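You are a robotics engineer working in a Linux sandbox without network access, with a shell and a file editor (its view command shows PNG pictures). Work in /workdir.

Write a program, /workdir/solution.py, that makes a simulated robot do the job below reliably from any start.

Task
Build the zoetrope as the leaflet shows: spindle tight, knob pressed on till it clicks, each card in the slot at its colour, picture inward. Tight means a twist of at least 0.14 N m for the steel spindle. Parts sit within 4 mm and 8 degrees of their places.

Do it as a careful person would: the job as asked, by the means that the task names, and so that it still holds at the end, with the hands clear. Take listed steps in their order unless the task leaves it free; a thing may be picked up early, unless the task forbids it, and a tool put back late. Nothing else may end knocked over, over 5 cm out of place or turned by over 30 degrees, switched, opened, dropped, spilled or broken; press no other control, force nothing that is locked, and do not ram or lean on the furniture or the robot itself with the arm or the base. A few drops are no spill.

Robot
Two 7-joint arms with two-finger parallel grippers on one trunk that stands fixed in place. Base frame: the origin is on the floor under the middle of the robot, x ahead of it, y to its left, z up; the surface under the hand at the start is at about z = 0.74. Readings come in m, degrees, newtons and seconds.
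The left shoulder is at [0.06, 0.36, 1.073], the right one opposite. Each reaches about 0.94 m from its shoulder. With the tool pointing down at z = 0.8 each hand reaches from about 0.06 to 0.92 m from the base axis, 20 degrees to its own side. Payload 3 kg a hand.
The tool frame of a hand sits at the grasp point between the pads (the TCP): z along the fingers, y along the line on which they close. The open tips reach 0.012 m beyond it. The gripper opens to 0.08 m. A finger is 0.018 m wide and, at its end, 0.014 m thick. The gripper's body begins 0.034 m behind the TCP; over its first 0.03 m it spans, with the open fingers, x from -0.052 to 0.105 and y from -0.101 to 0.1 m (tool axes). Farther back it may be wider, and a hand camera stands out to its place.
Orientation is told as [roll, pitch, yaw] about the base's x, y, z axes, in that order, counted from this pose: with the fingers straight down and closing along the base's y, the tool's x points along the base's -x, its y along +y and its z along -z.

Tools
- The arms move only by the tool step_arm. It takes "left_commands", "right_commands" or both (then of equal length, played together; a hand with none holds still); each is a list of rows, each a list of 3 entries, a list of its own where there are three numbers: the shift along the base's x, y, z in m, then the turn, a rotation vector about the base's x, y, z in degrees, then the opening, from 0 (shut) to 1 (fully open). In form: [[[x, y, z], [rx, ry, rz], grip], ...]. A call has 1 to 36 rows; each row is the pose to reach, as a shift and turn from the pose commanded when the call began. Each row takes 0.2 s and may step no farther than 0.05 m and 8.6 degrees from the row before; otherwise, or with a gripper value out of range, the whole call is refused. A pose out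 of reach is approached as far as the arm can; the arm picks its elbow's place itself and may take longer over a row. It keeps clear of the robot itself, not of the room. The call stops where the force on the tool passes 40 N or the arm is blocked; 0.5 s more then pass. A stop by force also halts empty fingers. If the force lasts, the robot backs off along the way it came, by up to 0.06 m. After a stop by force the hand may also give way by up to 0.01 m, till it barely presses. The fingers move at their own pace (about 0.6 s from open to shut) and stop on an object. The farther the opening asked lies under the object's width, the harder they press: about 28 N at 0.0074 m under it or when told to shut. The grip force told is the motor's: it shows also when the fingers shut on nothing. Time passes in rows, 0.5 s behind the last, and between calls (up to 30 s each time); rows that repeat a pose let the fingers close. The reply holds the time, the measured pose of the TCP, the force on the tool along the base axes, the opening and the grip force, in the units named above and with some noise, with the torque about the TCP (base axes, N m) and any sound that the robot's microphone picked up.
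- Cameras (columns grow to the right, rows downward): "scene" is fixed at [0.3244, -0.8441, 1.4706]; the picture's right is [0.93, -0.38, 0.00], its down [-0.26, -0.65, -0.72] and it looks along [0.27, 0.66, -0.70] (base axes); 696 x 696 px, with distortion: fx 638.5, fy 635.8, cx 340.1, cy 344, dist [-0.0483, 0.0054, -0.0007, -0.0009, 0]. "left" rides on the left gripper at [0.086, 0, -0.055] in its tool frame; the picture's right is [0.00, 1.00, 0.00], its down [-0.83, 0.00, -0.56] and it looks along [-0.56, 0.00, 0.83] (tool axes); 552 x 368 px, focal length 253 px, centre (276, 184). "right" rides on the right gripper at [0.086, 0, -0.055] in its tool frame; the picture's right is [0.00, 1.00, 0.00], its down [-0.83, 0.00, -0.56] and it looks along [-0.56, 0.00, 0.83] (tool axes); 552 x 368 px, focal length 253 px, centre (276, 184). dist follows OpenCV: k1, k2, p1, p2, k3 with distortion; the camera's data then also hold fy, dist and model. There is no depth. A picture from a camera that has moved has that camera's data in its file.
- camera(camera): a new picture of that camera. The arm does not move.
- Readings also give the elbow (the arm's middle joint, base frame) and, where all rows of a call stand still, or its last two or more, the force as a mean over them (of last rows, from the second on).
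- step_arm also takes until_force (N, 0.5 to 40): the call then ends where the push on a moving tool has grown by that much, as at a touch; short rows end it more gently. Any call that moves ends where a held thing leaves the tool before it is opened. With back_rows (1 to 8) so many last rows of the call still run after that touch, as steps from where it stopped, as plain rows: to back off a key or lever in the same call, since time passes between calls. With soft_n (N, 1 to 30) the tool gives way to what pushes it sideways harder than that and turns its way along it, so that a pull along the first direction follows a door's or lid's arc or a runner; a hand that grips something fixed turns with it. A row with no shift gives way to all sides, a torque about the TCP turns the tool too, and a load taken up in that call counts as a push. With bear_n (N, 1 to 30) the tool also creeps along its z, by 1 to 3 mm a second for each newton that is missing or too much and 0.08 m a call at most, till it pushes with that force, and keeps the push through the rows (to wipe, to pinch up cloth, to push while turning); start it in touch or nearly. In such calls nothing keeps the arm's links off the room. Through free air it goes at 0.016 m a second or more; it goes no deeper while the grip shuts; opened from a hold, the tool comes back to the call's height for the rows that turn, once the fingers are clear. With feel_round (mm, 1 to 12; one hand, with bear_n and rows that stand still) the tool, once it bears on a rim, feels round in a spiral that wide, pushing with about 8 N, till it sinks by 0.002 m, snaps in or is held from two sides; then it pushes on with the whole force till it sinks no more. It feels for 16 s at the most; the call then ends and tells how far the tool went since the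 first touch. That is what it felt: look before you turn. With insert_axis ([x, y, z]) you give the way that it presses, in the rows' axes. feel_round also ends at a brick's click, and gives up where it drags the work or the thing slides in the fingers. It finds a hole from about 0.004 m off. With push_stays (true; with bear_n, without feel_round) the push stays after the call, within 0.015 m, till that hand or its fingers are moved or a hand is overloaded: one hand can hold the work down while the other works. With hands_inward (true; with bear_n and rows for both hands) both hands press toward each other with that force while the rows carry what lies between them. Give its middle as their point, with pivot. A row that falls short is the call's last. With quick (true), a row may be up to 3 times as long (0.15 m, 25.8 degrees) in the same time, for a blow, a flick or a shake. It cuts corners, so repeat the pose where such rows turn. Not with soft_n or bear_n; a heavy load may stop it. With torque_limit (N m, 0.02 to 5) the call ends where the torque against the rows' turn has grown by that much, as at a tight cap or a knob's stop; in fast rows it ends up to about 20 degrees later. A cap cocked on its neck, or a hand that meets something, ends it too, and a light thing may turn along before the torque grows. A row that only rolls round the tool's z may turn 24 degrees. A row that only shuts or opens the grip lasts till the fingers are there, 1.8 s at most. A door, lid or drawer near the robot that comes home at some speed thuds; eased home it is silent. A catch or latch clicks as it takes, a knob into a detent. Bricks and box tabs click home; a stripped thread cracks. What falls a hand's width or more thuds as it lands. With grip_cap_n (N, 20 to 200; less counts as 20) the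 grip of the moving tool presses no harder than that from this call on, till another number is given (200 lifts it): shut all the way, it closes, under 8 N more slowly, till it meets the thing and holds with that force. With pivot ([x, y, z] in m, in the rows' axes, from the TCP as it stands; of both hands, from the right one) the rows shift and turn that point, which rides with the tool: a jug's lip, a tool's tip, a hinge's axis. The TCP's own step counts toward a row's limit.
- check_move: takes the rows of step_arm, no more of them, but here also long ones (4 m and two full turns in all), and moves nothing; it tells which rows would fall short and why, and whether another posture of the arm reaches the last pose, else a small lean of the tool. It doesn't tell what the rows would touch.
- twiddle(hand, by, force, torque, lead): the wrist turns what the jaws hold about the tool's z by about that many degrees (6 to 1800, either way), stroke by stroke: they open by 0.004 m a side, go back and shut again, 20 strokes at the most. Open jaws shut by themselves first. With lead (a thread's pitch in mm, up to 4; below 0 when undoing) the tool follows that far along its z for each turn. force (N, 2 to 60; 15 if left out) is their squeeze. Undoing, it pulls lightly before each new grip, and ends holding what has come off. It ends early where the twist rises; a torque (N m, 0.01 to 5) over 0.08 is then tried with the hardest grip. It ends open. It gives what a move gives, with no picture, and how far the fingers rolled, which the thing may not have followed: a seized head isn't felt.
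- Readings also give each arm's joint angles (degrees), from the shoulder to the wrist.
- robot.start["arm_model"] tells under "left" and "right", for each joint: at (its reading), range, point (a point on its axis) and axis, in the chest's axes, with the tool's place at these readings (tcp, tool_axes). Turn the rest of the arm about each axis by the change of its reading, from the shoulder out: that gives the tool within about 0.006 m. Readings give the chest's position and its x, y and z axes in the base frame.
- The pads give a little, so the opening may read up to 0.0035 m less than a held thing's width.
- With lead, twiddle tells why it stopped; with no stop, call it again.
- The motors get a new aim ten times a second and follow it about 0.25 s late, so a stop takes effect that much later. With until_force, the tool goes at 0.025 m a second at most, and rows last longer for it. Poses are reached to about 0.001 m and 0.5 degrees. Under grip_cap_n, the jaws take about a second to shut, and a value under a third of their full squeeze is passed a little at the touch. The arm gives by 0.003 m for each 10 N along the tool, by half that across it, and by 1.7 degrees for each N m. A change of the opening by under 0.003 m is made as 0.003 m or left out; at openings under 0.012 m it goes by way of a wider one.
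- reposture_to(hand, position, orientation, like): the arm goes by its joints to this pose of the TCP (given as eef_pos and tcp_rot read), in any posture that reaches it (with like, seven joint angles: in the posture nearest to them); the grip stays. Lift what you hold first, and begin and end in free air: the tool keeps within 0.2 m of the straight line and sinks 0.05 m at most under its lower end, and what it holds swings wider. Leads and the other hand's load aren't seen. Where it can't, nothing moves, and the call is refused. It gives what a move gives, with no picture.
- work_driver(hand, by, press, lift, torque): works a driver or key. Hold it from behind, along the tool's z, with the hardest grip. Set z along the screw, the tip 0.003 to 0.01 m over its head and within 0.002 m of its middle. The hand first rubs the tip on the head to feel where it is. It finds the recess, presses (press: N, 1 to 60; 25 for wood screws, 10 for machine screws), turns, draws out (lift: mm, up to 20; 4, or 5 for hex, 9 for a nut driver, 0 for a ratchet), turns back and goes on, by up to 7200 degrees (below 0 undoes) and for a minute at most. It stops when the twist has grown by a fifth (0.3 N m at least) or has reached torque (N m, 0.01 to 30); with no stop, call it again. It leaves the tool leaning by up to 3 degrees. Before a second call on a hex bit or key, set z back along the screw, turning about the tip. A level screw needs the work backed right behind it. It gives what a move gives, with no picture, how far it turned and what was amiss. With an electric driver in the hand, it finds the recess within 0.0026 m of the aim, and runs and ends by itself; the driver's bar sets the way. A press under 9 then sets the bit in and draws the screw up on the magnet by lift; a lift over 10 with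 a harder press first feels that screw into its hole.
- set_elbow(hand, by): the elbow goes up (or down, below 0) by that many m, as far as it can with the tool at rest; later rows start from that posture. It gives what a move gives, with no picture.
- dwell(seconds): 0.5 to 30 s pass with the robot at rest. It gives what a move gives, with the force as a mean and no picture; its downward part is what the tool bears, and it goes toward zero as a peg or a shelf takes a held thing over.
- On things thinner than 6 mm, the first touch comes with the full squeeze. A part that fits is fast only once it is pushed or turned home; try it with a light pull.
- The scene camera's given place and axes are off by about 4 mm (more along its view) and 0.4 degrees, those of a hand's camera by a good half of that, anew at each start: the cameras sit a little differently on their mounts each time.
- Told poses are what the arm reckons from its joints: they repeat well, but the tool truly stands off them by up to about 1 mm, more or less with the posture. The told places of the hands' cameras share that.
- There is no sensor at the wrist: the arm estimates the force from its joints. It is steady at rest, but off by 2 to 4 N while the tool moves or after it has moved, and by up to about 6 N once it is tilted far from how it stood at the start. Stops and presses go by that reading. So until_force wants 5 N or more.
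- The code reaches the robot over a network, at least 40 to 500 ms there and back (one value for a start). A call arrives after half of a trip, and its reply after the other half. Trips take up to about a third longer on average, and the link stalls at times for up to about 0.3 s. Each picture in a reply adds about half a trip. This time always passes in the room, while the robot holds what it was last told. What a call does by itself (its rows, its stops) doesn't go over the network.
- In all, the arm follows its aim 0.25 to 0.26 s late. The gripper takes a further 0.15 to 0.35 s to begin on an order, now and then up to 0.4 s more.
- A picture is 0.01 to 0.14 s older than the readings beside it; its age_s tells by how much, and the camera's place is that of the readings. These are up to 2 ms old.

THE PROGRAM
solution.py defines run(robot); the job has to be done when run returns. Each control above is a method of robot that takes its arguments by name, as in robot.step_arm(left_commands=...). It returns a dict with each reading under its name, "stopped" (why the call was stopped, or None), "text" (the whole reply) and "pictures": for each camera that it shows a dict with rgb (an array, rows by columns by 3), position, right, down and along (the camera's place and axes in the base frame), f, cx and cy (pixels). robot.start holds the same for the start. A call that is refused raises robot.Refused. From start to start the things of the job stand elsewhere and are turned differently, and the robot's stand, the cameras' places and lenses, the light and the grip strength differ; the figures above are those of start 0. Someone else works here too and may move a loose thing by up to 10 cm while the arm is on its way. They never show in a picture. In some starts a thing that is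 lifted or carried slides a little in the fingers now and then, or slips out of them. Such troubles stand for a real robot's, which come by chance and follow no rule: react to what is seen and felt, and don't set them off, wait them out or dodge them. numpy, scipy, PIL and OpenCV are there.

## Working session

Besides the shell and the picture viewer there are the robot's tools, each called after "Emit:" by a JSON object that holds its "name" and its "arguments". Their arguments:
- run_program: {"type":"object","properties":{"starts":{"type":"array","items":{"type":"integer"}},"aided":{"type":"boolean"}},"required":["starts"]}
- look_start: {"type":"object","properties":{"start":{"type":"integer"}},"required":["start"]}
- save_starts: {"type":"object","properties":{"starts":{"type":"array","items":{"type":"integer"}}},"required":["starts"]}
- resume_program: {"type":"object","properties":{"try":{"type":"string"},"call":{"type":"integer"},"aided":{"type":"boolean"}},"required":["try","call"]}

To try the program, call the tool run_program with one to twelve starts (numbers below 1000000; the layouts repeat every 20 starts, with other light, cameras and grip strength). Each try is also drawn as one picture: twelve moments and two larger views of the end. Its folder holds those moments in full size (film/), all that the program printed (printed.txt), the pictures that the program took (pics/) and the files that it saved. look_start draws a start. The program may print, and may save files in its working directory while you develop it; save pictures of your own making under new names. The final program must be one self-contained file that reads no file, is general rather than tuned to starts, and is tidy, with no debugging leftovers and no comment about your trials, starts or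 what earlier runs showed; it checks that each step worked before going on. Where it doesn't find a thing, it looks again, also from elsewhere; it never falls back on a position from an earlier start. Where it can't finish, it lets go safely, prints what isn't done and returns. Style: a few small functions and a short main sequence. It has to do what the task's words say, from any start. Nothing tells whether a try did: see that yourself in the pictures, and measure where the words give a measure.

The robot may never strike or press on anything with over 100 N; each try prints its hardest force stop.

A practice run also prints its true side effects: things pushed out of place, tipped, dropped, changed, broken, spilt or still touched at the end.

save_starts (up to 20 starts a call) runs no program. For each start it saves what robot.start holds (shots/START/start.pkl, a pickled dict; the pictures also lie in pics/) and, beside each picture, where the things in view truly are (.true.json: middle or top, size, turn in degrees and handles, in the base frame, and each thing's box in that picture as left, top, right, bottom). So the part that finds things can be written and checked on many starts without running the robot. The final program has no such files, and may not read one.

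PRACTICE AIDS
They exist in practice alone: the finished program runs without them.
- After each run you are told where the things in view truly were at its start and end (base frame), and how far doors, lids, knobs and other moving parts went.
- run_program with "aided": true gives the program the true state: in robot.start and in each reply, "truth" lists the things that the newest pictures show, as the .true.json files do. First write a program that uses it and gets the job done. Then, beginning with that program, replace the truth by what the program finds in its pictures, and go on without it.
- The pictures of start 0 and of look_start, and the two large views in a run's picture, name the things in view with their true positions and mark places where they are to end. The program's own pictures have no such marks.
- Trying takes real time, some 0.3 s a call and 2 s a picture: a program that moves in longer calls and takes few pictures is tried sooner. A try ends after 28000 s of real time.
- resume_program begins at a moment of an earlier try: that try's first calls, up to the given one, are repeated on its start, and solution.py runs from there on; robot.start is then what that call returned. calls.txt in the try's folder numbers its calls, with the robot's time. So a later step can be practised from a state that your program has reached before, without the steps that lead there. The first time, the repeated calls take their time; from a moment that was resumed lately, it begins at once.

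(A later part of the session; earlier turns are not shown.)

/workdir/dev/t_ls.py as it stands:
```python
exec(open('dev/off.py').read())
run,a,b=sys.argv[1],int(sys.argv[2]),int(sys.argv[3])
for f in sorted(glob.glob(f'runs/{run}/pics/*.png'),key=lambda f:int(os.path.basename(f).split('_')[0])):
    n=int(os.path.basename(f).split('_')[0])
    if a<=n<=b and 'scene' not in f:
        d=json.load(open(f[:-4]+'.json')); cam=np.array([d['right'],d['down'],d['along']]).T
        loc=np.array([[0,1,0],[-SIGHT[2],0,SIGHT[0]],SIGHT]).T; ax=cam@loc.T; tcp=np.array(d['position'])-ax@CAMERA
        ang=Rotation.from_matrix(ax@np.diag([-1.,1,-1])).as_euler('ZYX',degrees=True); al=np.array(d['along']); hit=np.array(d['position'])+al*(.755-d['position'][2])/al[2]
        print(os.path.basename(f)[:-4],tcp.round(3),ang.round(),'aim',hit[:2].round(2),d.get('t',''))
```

```bash
cd /workdir; tail -22 runs/054_start1041/printed.txt | cut -c1-100 | uniq -c | tail -12;  python dev/t_ls.py 054_start1041 990 1200 | cut -c1-100 | tail -42; grep -h "REACH" runs/0[45]*/log.txt | grep "joint [56]" | cut -c1-260 | awk 'NR%3==1'; grep -l "joint [56].* at its end" runs/0[45]*/log.txt
```

```text
      1 red: the red card is not in its slot
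      1 red: the fallen card is not to be got at
      1 brown: the brown card is no longer where it was
      1 brown: the brown card is not in its slot
      1 brown: the left arm does not reach
      1 brown: the brown card is not in its slot
      1 brown: the left arm does not reach
      1 brown: the brown card is not in its slot
      1 brown: the brown card is no longer where it was
      1 brown: the brown card is not in its slot
      1 brown: the card is not to be found
      1 Not done: red, brown
1104_left [ 0.66  -0.013  0.945] [91. -0.  0.] aim [0.66 0.07] 
1106_left [ 0.661 -0.013  0.945] [31. -0.  0.] aim [0.73 0.03] 
1108_left [ 0.661 -0.013  0.945] [-29.   0.   0.] aim [ 0.73 -0.05] 
1110_left [0.447 0.442 0.99 ] [-0.  0. -0.] aim [0.56 0.44] 
1112_left [0.607 0.442 0.99 ] [-0.  0. -0.] aim [0.72 0.44] 
1114_left [0.607 0.242 0.99 ] [0. 0. 0.] aim [0.72 0.24] 
1116_left [0.447 0.242 0.99 ] [ 0. -0. -0.] aim [0.56 0.24] 
1120_right [ 0.609 -0.042  1.012] [30. 10. -0.] aim [ 0.67 -0.01] 
1122_right [ 0.642 -0.024  0.93 ] [30. 10. -0.] aim [ 0.67 -0.01] 
1126_left [0.702 0.131 0.973] [-140.   10.    0.] aim [0.66 0.1 ] 
1128_left [0.662 0.149 0.972] [-90.  10.   0.] aim [0.66 0.1 ] 
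1130_left [0.622 0.13  0.973] [-40.  10.  -0.] aim [0.66 0.1 ] 
1132_left [0.717 0.074 0.988] [-149.   10.   -0.] aim [0.66 0.04] 
1134_left [0.68  0.099 0.988] [-99.  10.   0.] aim [0.67 0.04] 
1136_left [0.638 0.087 0.988] [-49.  10.   0.] aim [0.68 0.04] 
1139_left [ 0.722 -0.072  0.972] [128.  10.   0.] aim [ 0.69 -0.03] 
1141_left [ 0.742 -0.033  0.972] [178.  10.   0.] aim [ 0.69 -0.03] 
1143_left [0.725 0.007 0.972] [-131.   10.   -0.] aim [ 0.69 -0.03] 
1145_left [0.733 0.268 0.972] [-146.   10.   -0.] aim [0.69 0.24] 
1147_left [0.695 0.29  0.973] [-96.  10.  -0.] aim [0.69 0.24] 
1149_left [0.654 0.276 0.973] [-46.  10.  -0.] aim [0.69 0.24] 
1151_left [0.852 0.107 1.004] [165.  20.  -0.] aim [0.83 0.11] 
1153_left [0.834 0.108 1.004] [-145.   25.    0.] aim [0.83 0.11] 
1155_left [0.851 0.262 0.943] [-95. -20.   0.] aim [0.84 0.07] 
1157_left [0.383 0.006 0.972] [-46.  10.   0.] aim [ 0.42 -0.03] 
1160_left [ 0.368 -0.036  0.972] [ 4. 10.  0.] aim [ 0.42 -0.03] 
1162_left [ 0.389 -0.074  0.972] [54. 10.  0.] aim [ 0.42 -0.03] 
1164_left [0.425 0.29  0.972] [-96.  10.  -0.] aim [0.42 0.24] 
1166_left [0.384 0.276 0.972] [-46.  10.  -0.] aim [0.42 0.24] 
1168_left [0.368 0.235 0.972] [ 4. 10.  0.] aim [0.42 0.24] 
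1172_right [ 0.654 -0.337  0.972] [45. 10.  0.] aim [ 0.69 -0.3 ] 
1174_right [ 0.695 -0.353  0.972] [95. 10. -0.] aim [ 0.69 -0.3 ] 
1176_right [ 0.733 -0.33   0.972] [145.  10.  -0.] aim [ 0.69 -0.3 ] 
1180_left [0.731 0.54  0.972] [-143.   10.    0.] aim [0.69 0.51] 
1182_left [0.693 0.561 0.972] [-93.  10.   0.] aim [0.69 0.51] 
1184_left [0.651 0.544 0.973] [-43.  10.  -0.] aim [0.69 0.51] 
1188_right [ 0.367 -0.3    0.972] [-0. 10.  0.] aim [ 0.42 -0.3 ] 
1190_right [ 0.386 -0.34   0.972] [50. 10. -0.] aim [ 0.42 -0.3 ] 
1192_right [ 0.429 -0.352  0.972] [100.  10.  -0.] aim [ 0.42 -0.3 ] 
1196_left [0.442 0.556 0.972] [-115.   10.    0.] aim [0.42 0.51] 
1198_left [0.398 0.556 0.972] [-65.  10.   0.] aim [0.42 0.51] 
1200_left [0.369 0.522 0.972] [-15.  10.  -0.] aim [0.42 0.51] 
      REACH 81 left row 8 (row 8: joint 5 at its end (1 is at the shoulder); short by 0.005 m and 8.0 degrees) [0.5203, 0.0212, 1.0006] [-1.2, -78.3, -44.6] [-35.6, 5.0, 69.3, 141.4, 163.4, 41.5, -174.3]
      REACH 88 left row 1 (row 1: joint 5, 6 at its end (1 is at the shoulder); short by 0.012 m and 1.0 degrees) [0.5477, 0.0302, 0.9945] [-2.0, -46.7, 15.2] [-88.7, -40.3, 126.6, 98.6, 161.5, -32.9, -99.8]
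      REACH 92 left row 1 (row 1: joint 5, 6 at its end (1 is at the shoulder); short by 0.003 m and 1.0 degrees) [0.5471, 0.0343, 1.0289] [-3.8, -47.6, 15.6] [-85.5, -36.9, 122.4, 99.7, 161.8, -33.1, -102.6]
      REACH 95 left row 8 (row 8: joint 5 at its end (1 is at the shoulder); short by 0.007 m and 8.0 degrees) [0.532, 0.0072, 1.0006] [0.1, -78.2, -46.5] [-21.2, 7.6, 55.6, 137.8, 163.3, 40.0, -175.9]
      REACH 98 left row 2 (row 2: joint 5 at its end (1 is at the shoulder); short by 0.007 m and 8.0 degrees) [0.5335, 0.008, 1.0013] [-1.3, -77.8, -44.3] [19.1, 4.4, 15.6, 137.9, 163.8, 40.7, -170.8]
      REACH 356 right row 13 (row 13: joint 6 at its end (1 is at the shoulder); short by 0.004 m and 0.0 degrees) [0.4749, -0.1765, 0.7653] [0.1, 44.1, 169.8] [-86.8, -58.6, 130.6, 153.9, 4.2, -33.1, -107.0]
      REACH 377 right row 10 (row 10: joint 6 at its end (1 is at the shoulder); short by 0.004 m and 0.0 degrees) [0.4737, -0.1756, 0.771] [0.2, 43.9, 169.8] [-82.9, -60.9, 125.4, 154.6, -5.2, -32.5, -97.6]
runs/041_start2/log.txt
runs/041_start3/log.txt
runs/052_start206/log.txt
```

```bash
cd /workdir && wc -l sol/*.py && cat sol/*.py > /tmp/all.py && python -m py_compile /tmp/all.py && echo ok && cat dev/mk3.sh
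```

```text
   38 sol/00_head.py
  188 sol/10_arm.py
   63 sol/20_view.py
  212 sol/30_shapes.py
  291 sol/40_find.py
  226 sol/50_bench.py
  248 sol/60_hands.py
  206 sol/65_fallen.py
  252 sol/70_steps.py
   60 sol/90_main.py
 1784 total
ok
#!/bin/bash
# mk3.sh [extra.py...] : solution = sol/* + hook + extras
cd /workdir; cat sol/*.py dev/hook1.py "$@" > solution.py; python -m py_compile solution.py
```

```bash
cd /workdir && cat sol/00_head.py sol/10_arm.py sol/20_view.py
```

```text
"""Builds the zoetrope: spindle, brass ring, dish, knob, then the twelve cards.

Every part is found and measured with the hands' cameras, by fitting its outline to the pictures.
Lengths are in metres and angles in degrees; a tool's orientation is (yaw, pitch, roll).
"""
from collections import namedtuple
from contextlib import suppress
from copy import copy
from itertools import product

import cv2
import numpy as np
from scipy.optimize import least_squares, linear_sum_assignment
from scipy.spatial.transform import Rotation

UP = np.array([0.0, 0.0, 1.0])
TABLE, BOARD, RACK_TOP = 0.74, 0.758, 0.83  # heights of the table, the boards and the racked cards
SEATS = {"spindle": 0.781, "ring": 0.793, "dish": 0.798, "knob": 0.838, "card": 0.887}  # origins' heights when built
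SPINDLE_TIP, THREAD, PITCH, SLOT_RING = 0.84, 0.0085, 0.00125, 0.079
COLOURS = {  # in the leaflet's order, which is the dots' order clockwise; as L, a, b
    "red": (48, 59, 34), "orange": (64, 33, 57), "yellow": (82, -5, 73), "green": (51, -42, 30),
    "teal": (55, -29, -10), "blue": (40, 18, -53), "purple": (43, 39, -43), "pink": (74, 36, -5),
    "brown": (38, 15, 23), "grey": (61, -1, -3), "white": (89, 0, 0), "black": (23, 0, -2)}
TONES = np.array(list(COLOURS.values()), float)
BALL = 0.2  # the least difference in redness between the ball in a card's picture and its ground
FEED = 105  # the heading, from the dish's middle, of the slot that is being filled
LANE = 0.37  # the x of the free lane along the table's front
CAMERA = np.array([0.0856, 0.0, -0.0546])  # in the tool frame
SIGHT = np.array([-0.5619, 0.0, 0.8272])
FINGER = [(0.0005, 0.0105), (0.014, 0.0105), (0.017, -0.008), (0.028, -0.028), (0.028, -0.045), (0.0005, -0.045)]


class Mishap(Exception):
    """A step did not go as it should; it may be tried again."""


class Blocked(Exception):
    """A step cannot be done as things stand; it is left for later."""


def frame(yaw, pitch=0.0, roll=0.0):
    """Tool axes (columns) for the given angles; a pitch over 0 raises the camera's side."""
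    turn = Rotation.from_euler("ZYX", [yaw, pitch, roll], degrees=True)
    return turn.as_matrix() @ np.diag([-1.0, 1.0, -1.0])


def heading(vector):
    return np.degrees(np.arctan2(vector[1], vector[0]))


def wrapped(angle, middle=0.0):
    return middle + (angle - middle + 180) % 360 - 180


class Arm:
    """One arm: tracks its commanded pose, its camera's mount and what it holds."""

    def __init__(self, robot, side):
        self.robot, self.side, self.queue = robot, side, []
        self.sign = 1 if side == "right" else -1
        self.shoulder, self.home = np.array([[0.06, -0.36, 1.073], [0.38, -0.38, 0.99]]) * [1, self.sign, 1]
        self.mount, self.shifts = np.zeros(6), []
        self.held, self.looks, self.grip_width, self.clicked, self.stuck = None, None, 0.0, False, False
        self.read(robot.start)
        self.pos, self.rot, self.gap = self.tcp, self.axes, self.width
        self.ang = np.array(robot.start[side + "_tcp_rot"][::-1], float)

    def read(self, reply):
        get = lambda name: np.array(reply[f"{self.side}_{name}"], float)
        self.reply, self.width = reply, float(get("width"))
        self.tcp, self.axes = get("eef_pos"), frame(*get("tcp_rot")[::-1])
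        self.force, self.torque, self.joints = get("contact_force"), get("ft_torque"), get("joint angles")
        self.clicked |= any("heard" in line and "snap" in line for line in reply.get("text", "").splitlines())

    def easy_yaw(self, pos):
        """The yaw at which the wrist is in the middle of its range; it turns 160 degrees either way."""
        return heading(pos - self.shoulder) + 45 * self.sign

    def spare(self, pos, ang=(0.0,)):
        """How much farther than to this pose the arm could stretch."""
        along = frame(*ang)[:, 2]
        wrist = pos - 0.207 * along - self.shoulder
        return 0.719 - np.hypot(np.linalg.norm(np.cross(wrist, along)) - 0.088, wrist @ along)

    def above(self, height):
        """The point over the tool at a height, or beside it if that is too far from the shoulder or too near."""
        pos = np.r_[self.pos[:2], height]
        spare = self.spare(pos, self.ang)
        return pos + 1.2 * (spare - np.clip(spare, 0, 0.5)) * unit((pos - self.shoulder) * [1, 1, 0])

    def plan(self, pos=None, ang=None, gap=None, step=0.045, turn=8.3, hold=0):
        """Queue a straight leg that speeds up and slows down over two rows."""
        pos0, ang0, gap0 = self.queue[-1] if self.queue else (self.pos, self.ang, self.gap)
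        pos = pos0 if pos is None else np.array(pos, float)
        ang = ang0 if ang is None else np.r_[ang, 0.0, 0.0][:3]
        gap = gap0 if gap is None else gap
        length = max(np.linalg.norm(pos - pos0) / step, np.linalg.norm(ang - ang0) / turn)
        for count in range(1, 999):
            share = np.minimum(np.minimum(np.arange(count), np.arange(count)[::-1]) + 1.0, 3.0)
            if length * share.max() <= share.sum():
                break
        for s in np.r_[np.cumsum(share) / share.sum(), np.ones(hold)]:
            self.queue.append((pos0 + s * (pos - pos0), ang0 + s * (ang - ang0), gap))
        return self

    def play(self, **options):
        """Send the queued rows. Tells whether they ended at a touch; any other stop is a mishap."""
        queue, self.queue = self.queue, []
        while queue:
            count = 1
            while count < min(36, len(queue)) and np.linalg.norm(queue[count][1] - self.ang) < 175:
                count += 1
            part, queue, start = queue[:count], queue[count:], self.pos
            rows = [[list(pos - self.pos),
                     list(Rotation.from_matrix(frame(*ang) @ self.rot.T).as_rotvec(degrees=True)),
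                     float(np.clip(gap / 0.08, 0, 1))] for pos, ang, gap in part]
            self.read(self.robot.step_arm(**{self.side + "_commands": rows}, **options))
            self.pos, self.ang, self.gap = part[-1]
            self.rot, stopped = frame(*self.ang), self.reply["stopped"]
            if stopped and "row's line" in stopped:
                way = unit(self.pos - start)
                self.pos = start + way * (way @ (self.tcp - start))
                return True
            if stopped or any(key.startswith(self.side + " hand out of reach") for key in self.reply):
                short = np.linalg.norm(self.pos - self.tcp) > 0.004 or np.linalg.norm(self.rot - self.axes) > 0.07
                self.halt([ang for _, ang, _ in part])
                if (stopped or short) and "feel_round" not in options:
                    self.stuck = not stopped
                    raise Mishap(f"the {self.side} arm " + (stopped or "does not reach"))
        return False

    def halt(self, guesses):
        """After a stop the commanded pose is the measured one; its angles are near one of the guesses."""
        miss = lambda ang: (frame(*ang) - self.axes).ravel()
        near = min(guesses, key=lambda ang: np.linalg.norm(miss(ang)))
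        self.pos, self.rot, self.ang = self.tcp, self.axes, least_squares(miss, near).x

    def move(self, pos=None, ang=None, gap=None, step=0.045, turn=8.3, hold=0, **options):
        return self.plan(pos, ang, gap, step, turn, hold).play(**options)

    def resync(self):
        """In free air the commanded pose is the measured one, but for the motors' small error."""
        miss, twist = self.tcp - self.pos, Rotation.from_matrix(self.axes @ self.rot.T).as_rotvec()
        self.pos = self.pos + miss * (1.0 if np.linalg.norm(miss) > 0.0013 else 0.3)
        self.rot = Rotation.from_rotvec(twist * (1.0 if np.linalg.norm(twist) > 0.018 else 0.3)).as_matrix() @ self.rot

    def free(self, pos=None, ang=None, gap=None, step=0.045, turn=8.3):
        """A straight move that ends in free air."""
        self.move(pos, ang, gap, step, turn, hold=1)
        self.resync()

    def reposture(self, pos, ang):
        """Go by the joints to a pose high over the table, in the arm's natural posture."""
        bearing, ang = heading(pos - self.shoulder), np.r_[ang, 0.0, 0.0][:3]
        like = [bearing * self.sign, 20, 0, 120, 0, 50, (bearing - ang[0]) * self.sign]
        self.read(self.robot.reposture_to(hand=self.side, position=list(pos), orientation=list(ang[::-1]), like=like))
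        self.pos, self.rot, self.ang, self.stuck = self.tcp, self.axes, ang, False
        if self.reply["stopped"]:
            roll, pitch, yaw = self.reply[self.side + "_tcp_rot"]
            self.halt([[wrapped(yaw, heading(self.tcp - self.shoulder) - self.joints[6] * self.sign), pitch, roll]])
            raise Mishap(f"the {self.side} arm " + self.reply["stopped"])

    def swing(self, pos, ang):
        """Reposture to a pose, by way of an easy one if there is no direct way."""
        high = np.r_[pos[:2], 1.04]
        for detour in [], [(high, [self.easy_yaw(high)])], [(self.home + 0.05 * UP, [0])]:
            with suppress(self.robot.Refused):
                for pose in detour + [(pos, ang)]:
                    self.reposture(*pose)
                return
        raise Mishap(f"the {self.side} arm finds no way")

    def unwind(self, twist=80):
        """Bring the arm back to its natural posture if its upper part has twisted out of it."""
        if abs(self.joints[2]) > twist:
            self.free(self.above(max(self.pos[2], 1.03)))
            with suppress(self.robot.Refused):
                self.reposture(self.pos, self.ang)

    def go(self, pos, ang, gap=None, over=0.92):
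        """Travel: up to a safe height, across and down."""
        ang = np.r_[ang, 0.0, 0.0][:3]
        if np.linalg.norm((pos - self.pos)[:2]) > 0.015 or np.linalg.norm(ang - self.ang) > 15:
            self.unwind()
            if self.pos[2] < over - 0.005:
                self.plan(self.above(over))
            if pos[2] < over - 0.005:
                self.plan([*pos[:2], over], ang, gap)
        self.free(pos, ang, gap)

    def circle(self, middle, turn):
        """Go slowly round an upright axis, the tool turning along."""
        for angle in np.r_[np.linspace(0, turn, int(abs(turn) / 3) + 2), turn]:
            self.queue.append((middle + turned(angle) @ (self.pos - middle), self.ang + [angle, 0, 0], self.gap))
        self.play()

    def touch(self, pos, force=6.0):
        """Move slowly and straight till the tool meets something; tells whether it did."""
        return self.move(pos, step=0.005, until_force=force)

    def jaws(self, gap, **options):
        self.move(gap=gap, **options)

    def park(self):
        self.free(self.above(max(self.pos[2], 0.99)))
        self.swing(self.home, [0])

    def look(self):
        return View(self, self.robot.camera(camera=self.side)["pictures"][self.side])

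    def look_at(self, point, yaw, pitch, distance):
        """Aim the camera at a point, at another pitch if the arm does not reach otherwise."""
        place = lambda tilt: point - frame(yaw, tilt) @ (CAMERA + distance * SIGHT)
        tilts = sorted([pitch, *range(-20, 41, 5)], key=lambda tilt: abs(tilt - pitch))
        tilt = max(tilts, key=lambda tilt: min(self.spare(place(tilt), (yaw, tilt)), 0.015))
        self.go(place(tilt), (yaw, tilt), over=0.86)
        return self.look()

    def in_tool(self, part):
        """A part's pose in the tool frame, centred between the pads."""
        return Part(part.shape, (part.pos - self.tcp) @ self.axes * [1, 0, 1], self.axes.T @ part.rot, part.score)

    def carried(self, part=None):
        """The held part, or another pose in the tool frame, in the base frame."""
        part = part or self.held
        return Part(part.shape, self.tcp + self.axes @ part.pos, self.axes @ part.rot)


class View:
    """A picture of a hand's camera, with its pose and without the hand's own fingers."""

    def __init__(self, arm, picture):
        self.arm, self.focal = arm, picture["f"]
        self.middle = np.array([picture["cx"], picture["cy"]]) - 0.5
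        arm.shifts.append(picture["position"] - arm.tcp - arm.axes @ CAMERA)
        self.told = np.array(picture["position"], float)
        self.axes = Rotation.from_matrix(np.array([picture[key] for key in ("right", "down", "along")]).T).as_matrix()
        self.lab = cv2.cvtColor(np.float32(picture["rgb"]) / 255, cv2.COLOR_RGB2Lab)
        self.clear, self.fields, self.mount = np.ones(self.lab.shape[:2], np.float32), {}, None
        fingers = [[[x, side * (arm.width / 2 + y), z] for x in (-0.009, 0.009) for y, z in FINGER] for side in (-1, 1)]
        self.clear = self.without(arm.tcp + np.array(fingers) @ arm.axes.T).clear

    def without(self, bodies):
        """The picture with what some convex bodies hide left out."""
        view, clear = copy(self), self.clear.copy()
        for points in bodies:
            cv2.fillConvexPoly(clear, cv2.convexHull(np.int32(self.project(points).clip(-9999, 9999).round())), 0)
        view.clear, view.fields = cv2.erode(clear, np.ones((5, 5)), borderValue=0), {}
        return view

    @property
    def eye(self):
        """The camera's place, with its mount's error and its offset from the tool's readings taken out."""
        if self.mount is not self.arm.mount:
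            self.mount = self.arm.mount
            self.place = self.told - np.mean(self.arm.shifts[:12], axis=0) + self.axes @ self.mount[:3]
            self.rot = self.axes @ Rotation.from_rotvec(self.mount[3:]).as_matrix()
        return self.place

    def project(self, points):
        local = (points - self.eye) @ self.rot
        return self.focal * local[..., :2] / np.maximum(local[..., 2:], 0.001) + self.middle

    def normals(self, points, tangents):
        """Unit normals, in the picture, of the curves through the points."""
        along = self.project(points + 0.0001 * tangents) - self.project(points)
        return unit(along[..., ::-1] * [1, -1])

    def grain(self, blur):
        """The direction of the edge at each pixel, as a double angle, as long as it is distinct."""
        if blur not in self.fields:
            smooth = cv2.GaussianBlur(self.lab, (0, 0), blur)
            dy, dx = np.gradient(smooth, axis=(0, 1))
            xx, yy, xy = (dx * dx).sum(2), (dy * dy).sum(2), (dx * dy).sum(2)
            weight = self.clear / (xx + yy + 3 * np.median(xx + yy) + 0.5 / blur ** 2)
            self.fields[blur] = np.dstack([(xx - yy) * weight, 2 * xy * weight])
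        return self.fields[blur]


def unit(vectors):
    return vectors / np.maximum(np.linalg.norm(vectors, axis=-1, keepdims=True), 1e-12)


def sample(image, pixels):
    """Values of an image at an array of pixel places; zero outside it."""
    flat = np.float32(pixels).reshape(-1, 2)
    rows = np.resize(flat, (len(flat) // 1024 + 1, 1024, 2))
    values = cv2.remap(image, rows, None, cv2.INTER_LINEAR).reshape(rows.shape[0] * 1024, -1)
    return values[:len(flat)].reshape(pixels.shape[:-1] + image.shape[2:])
```

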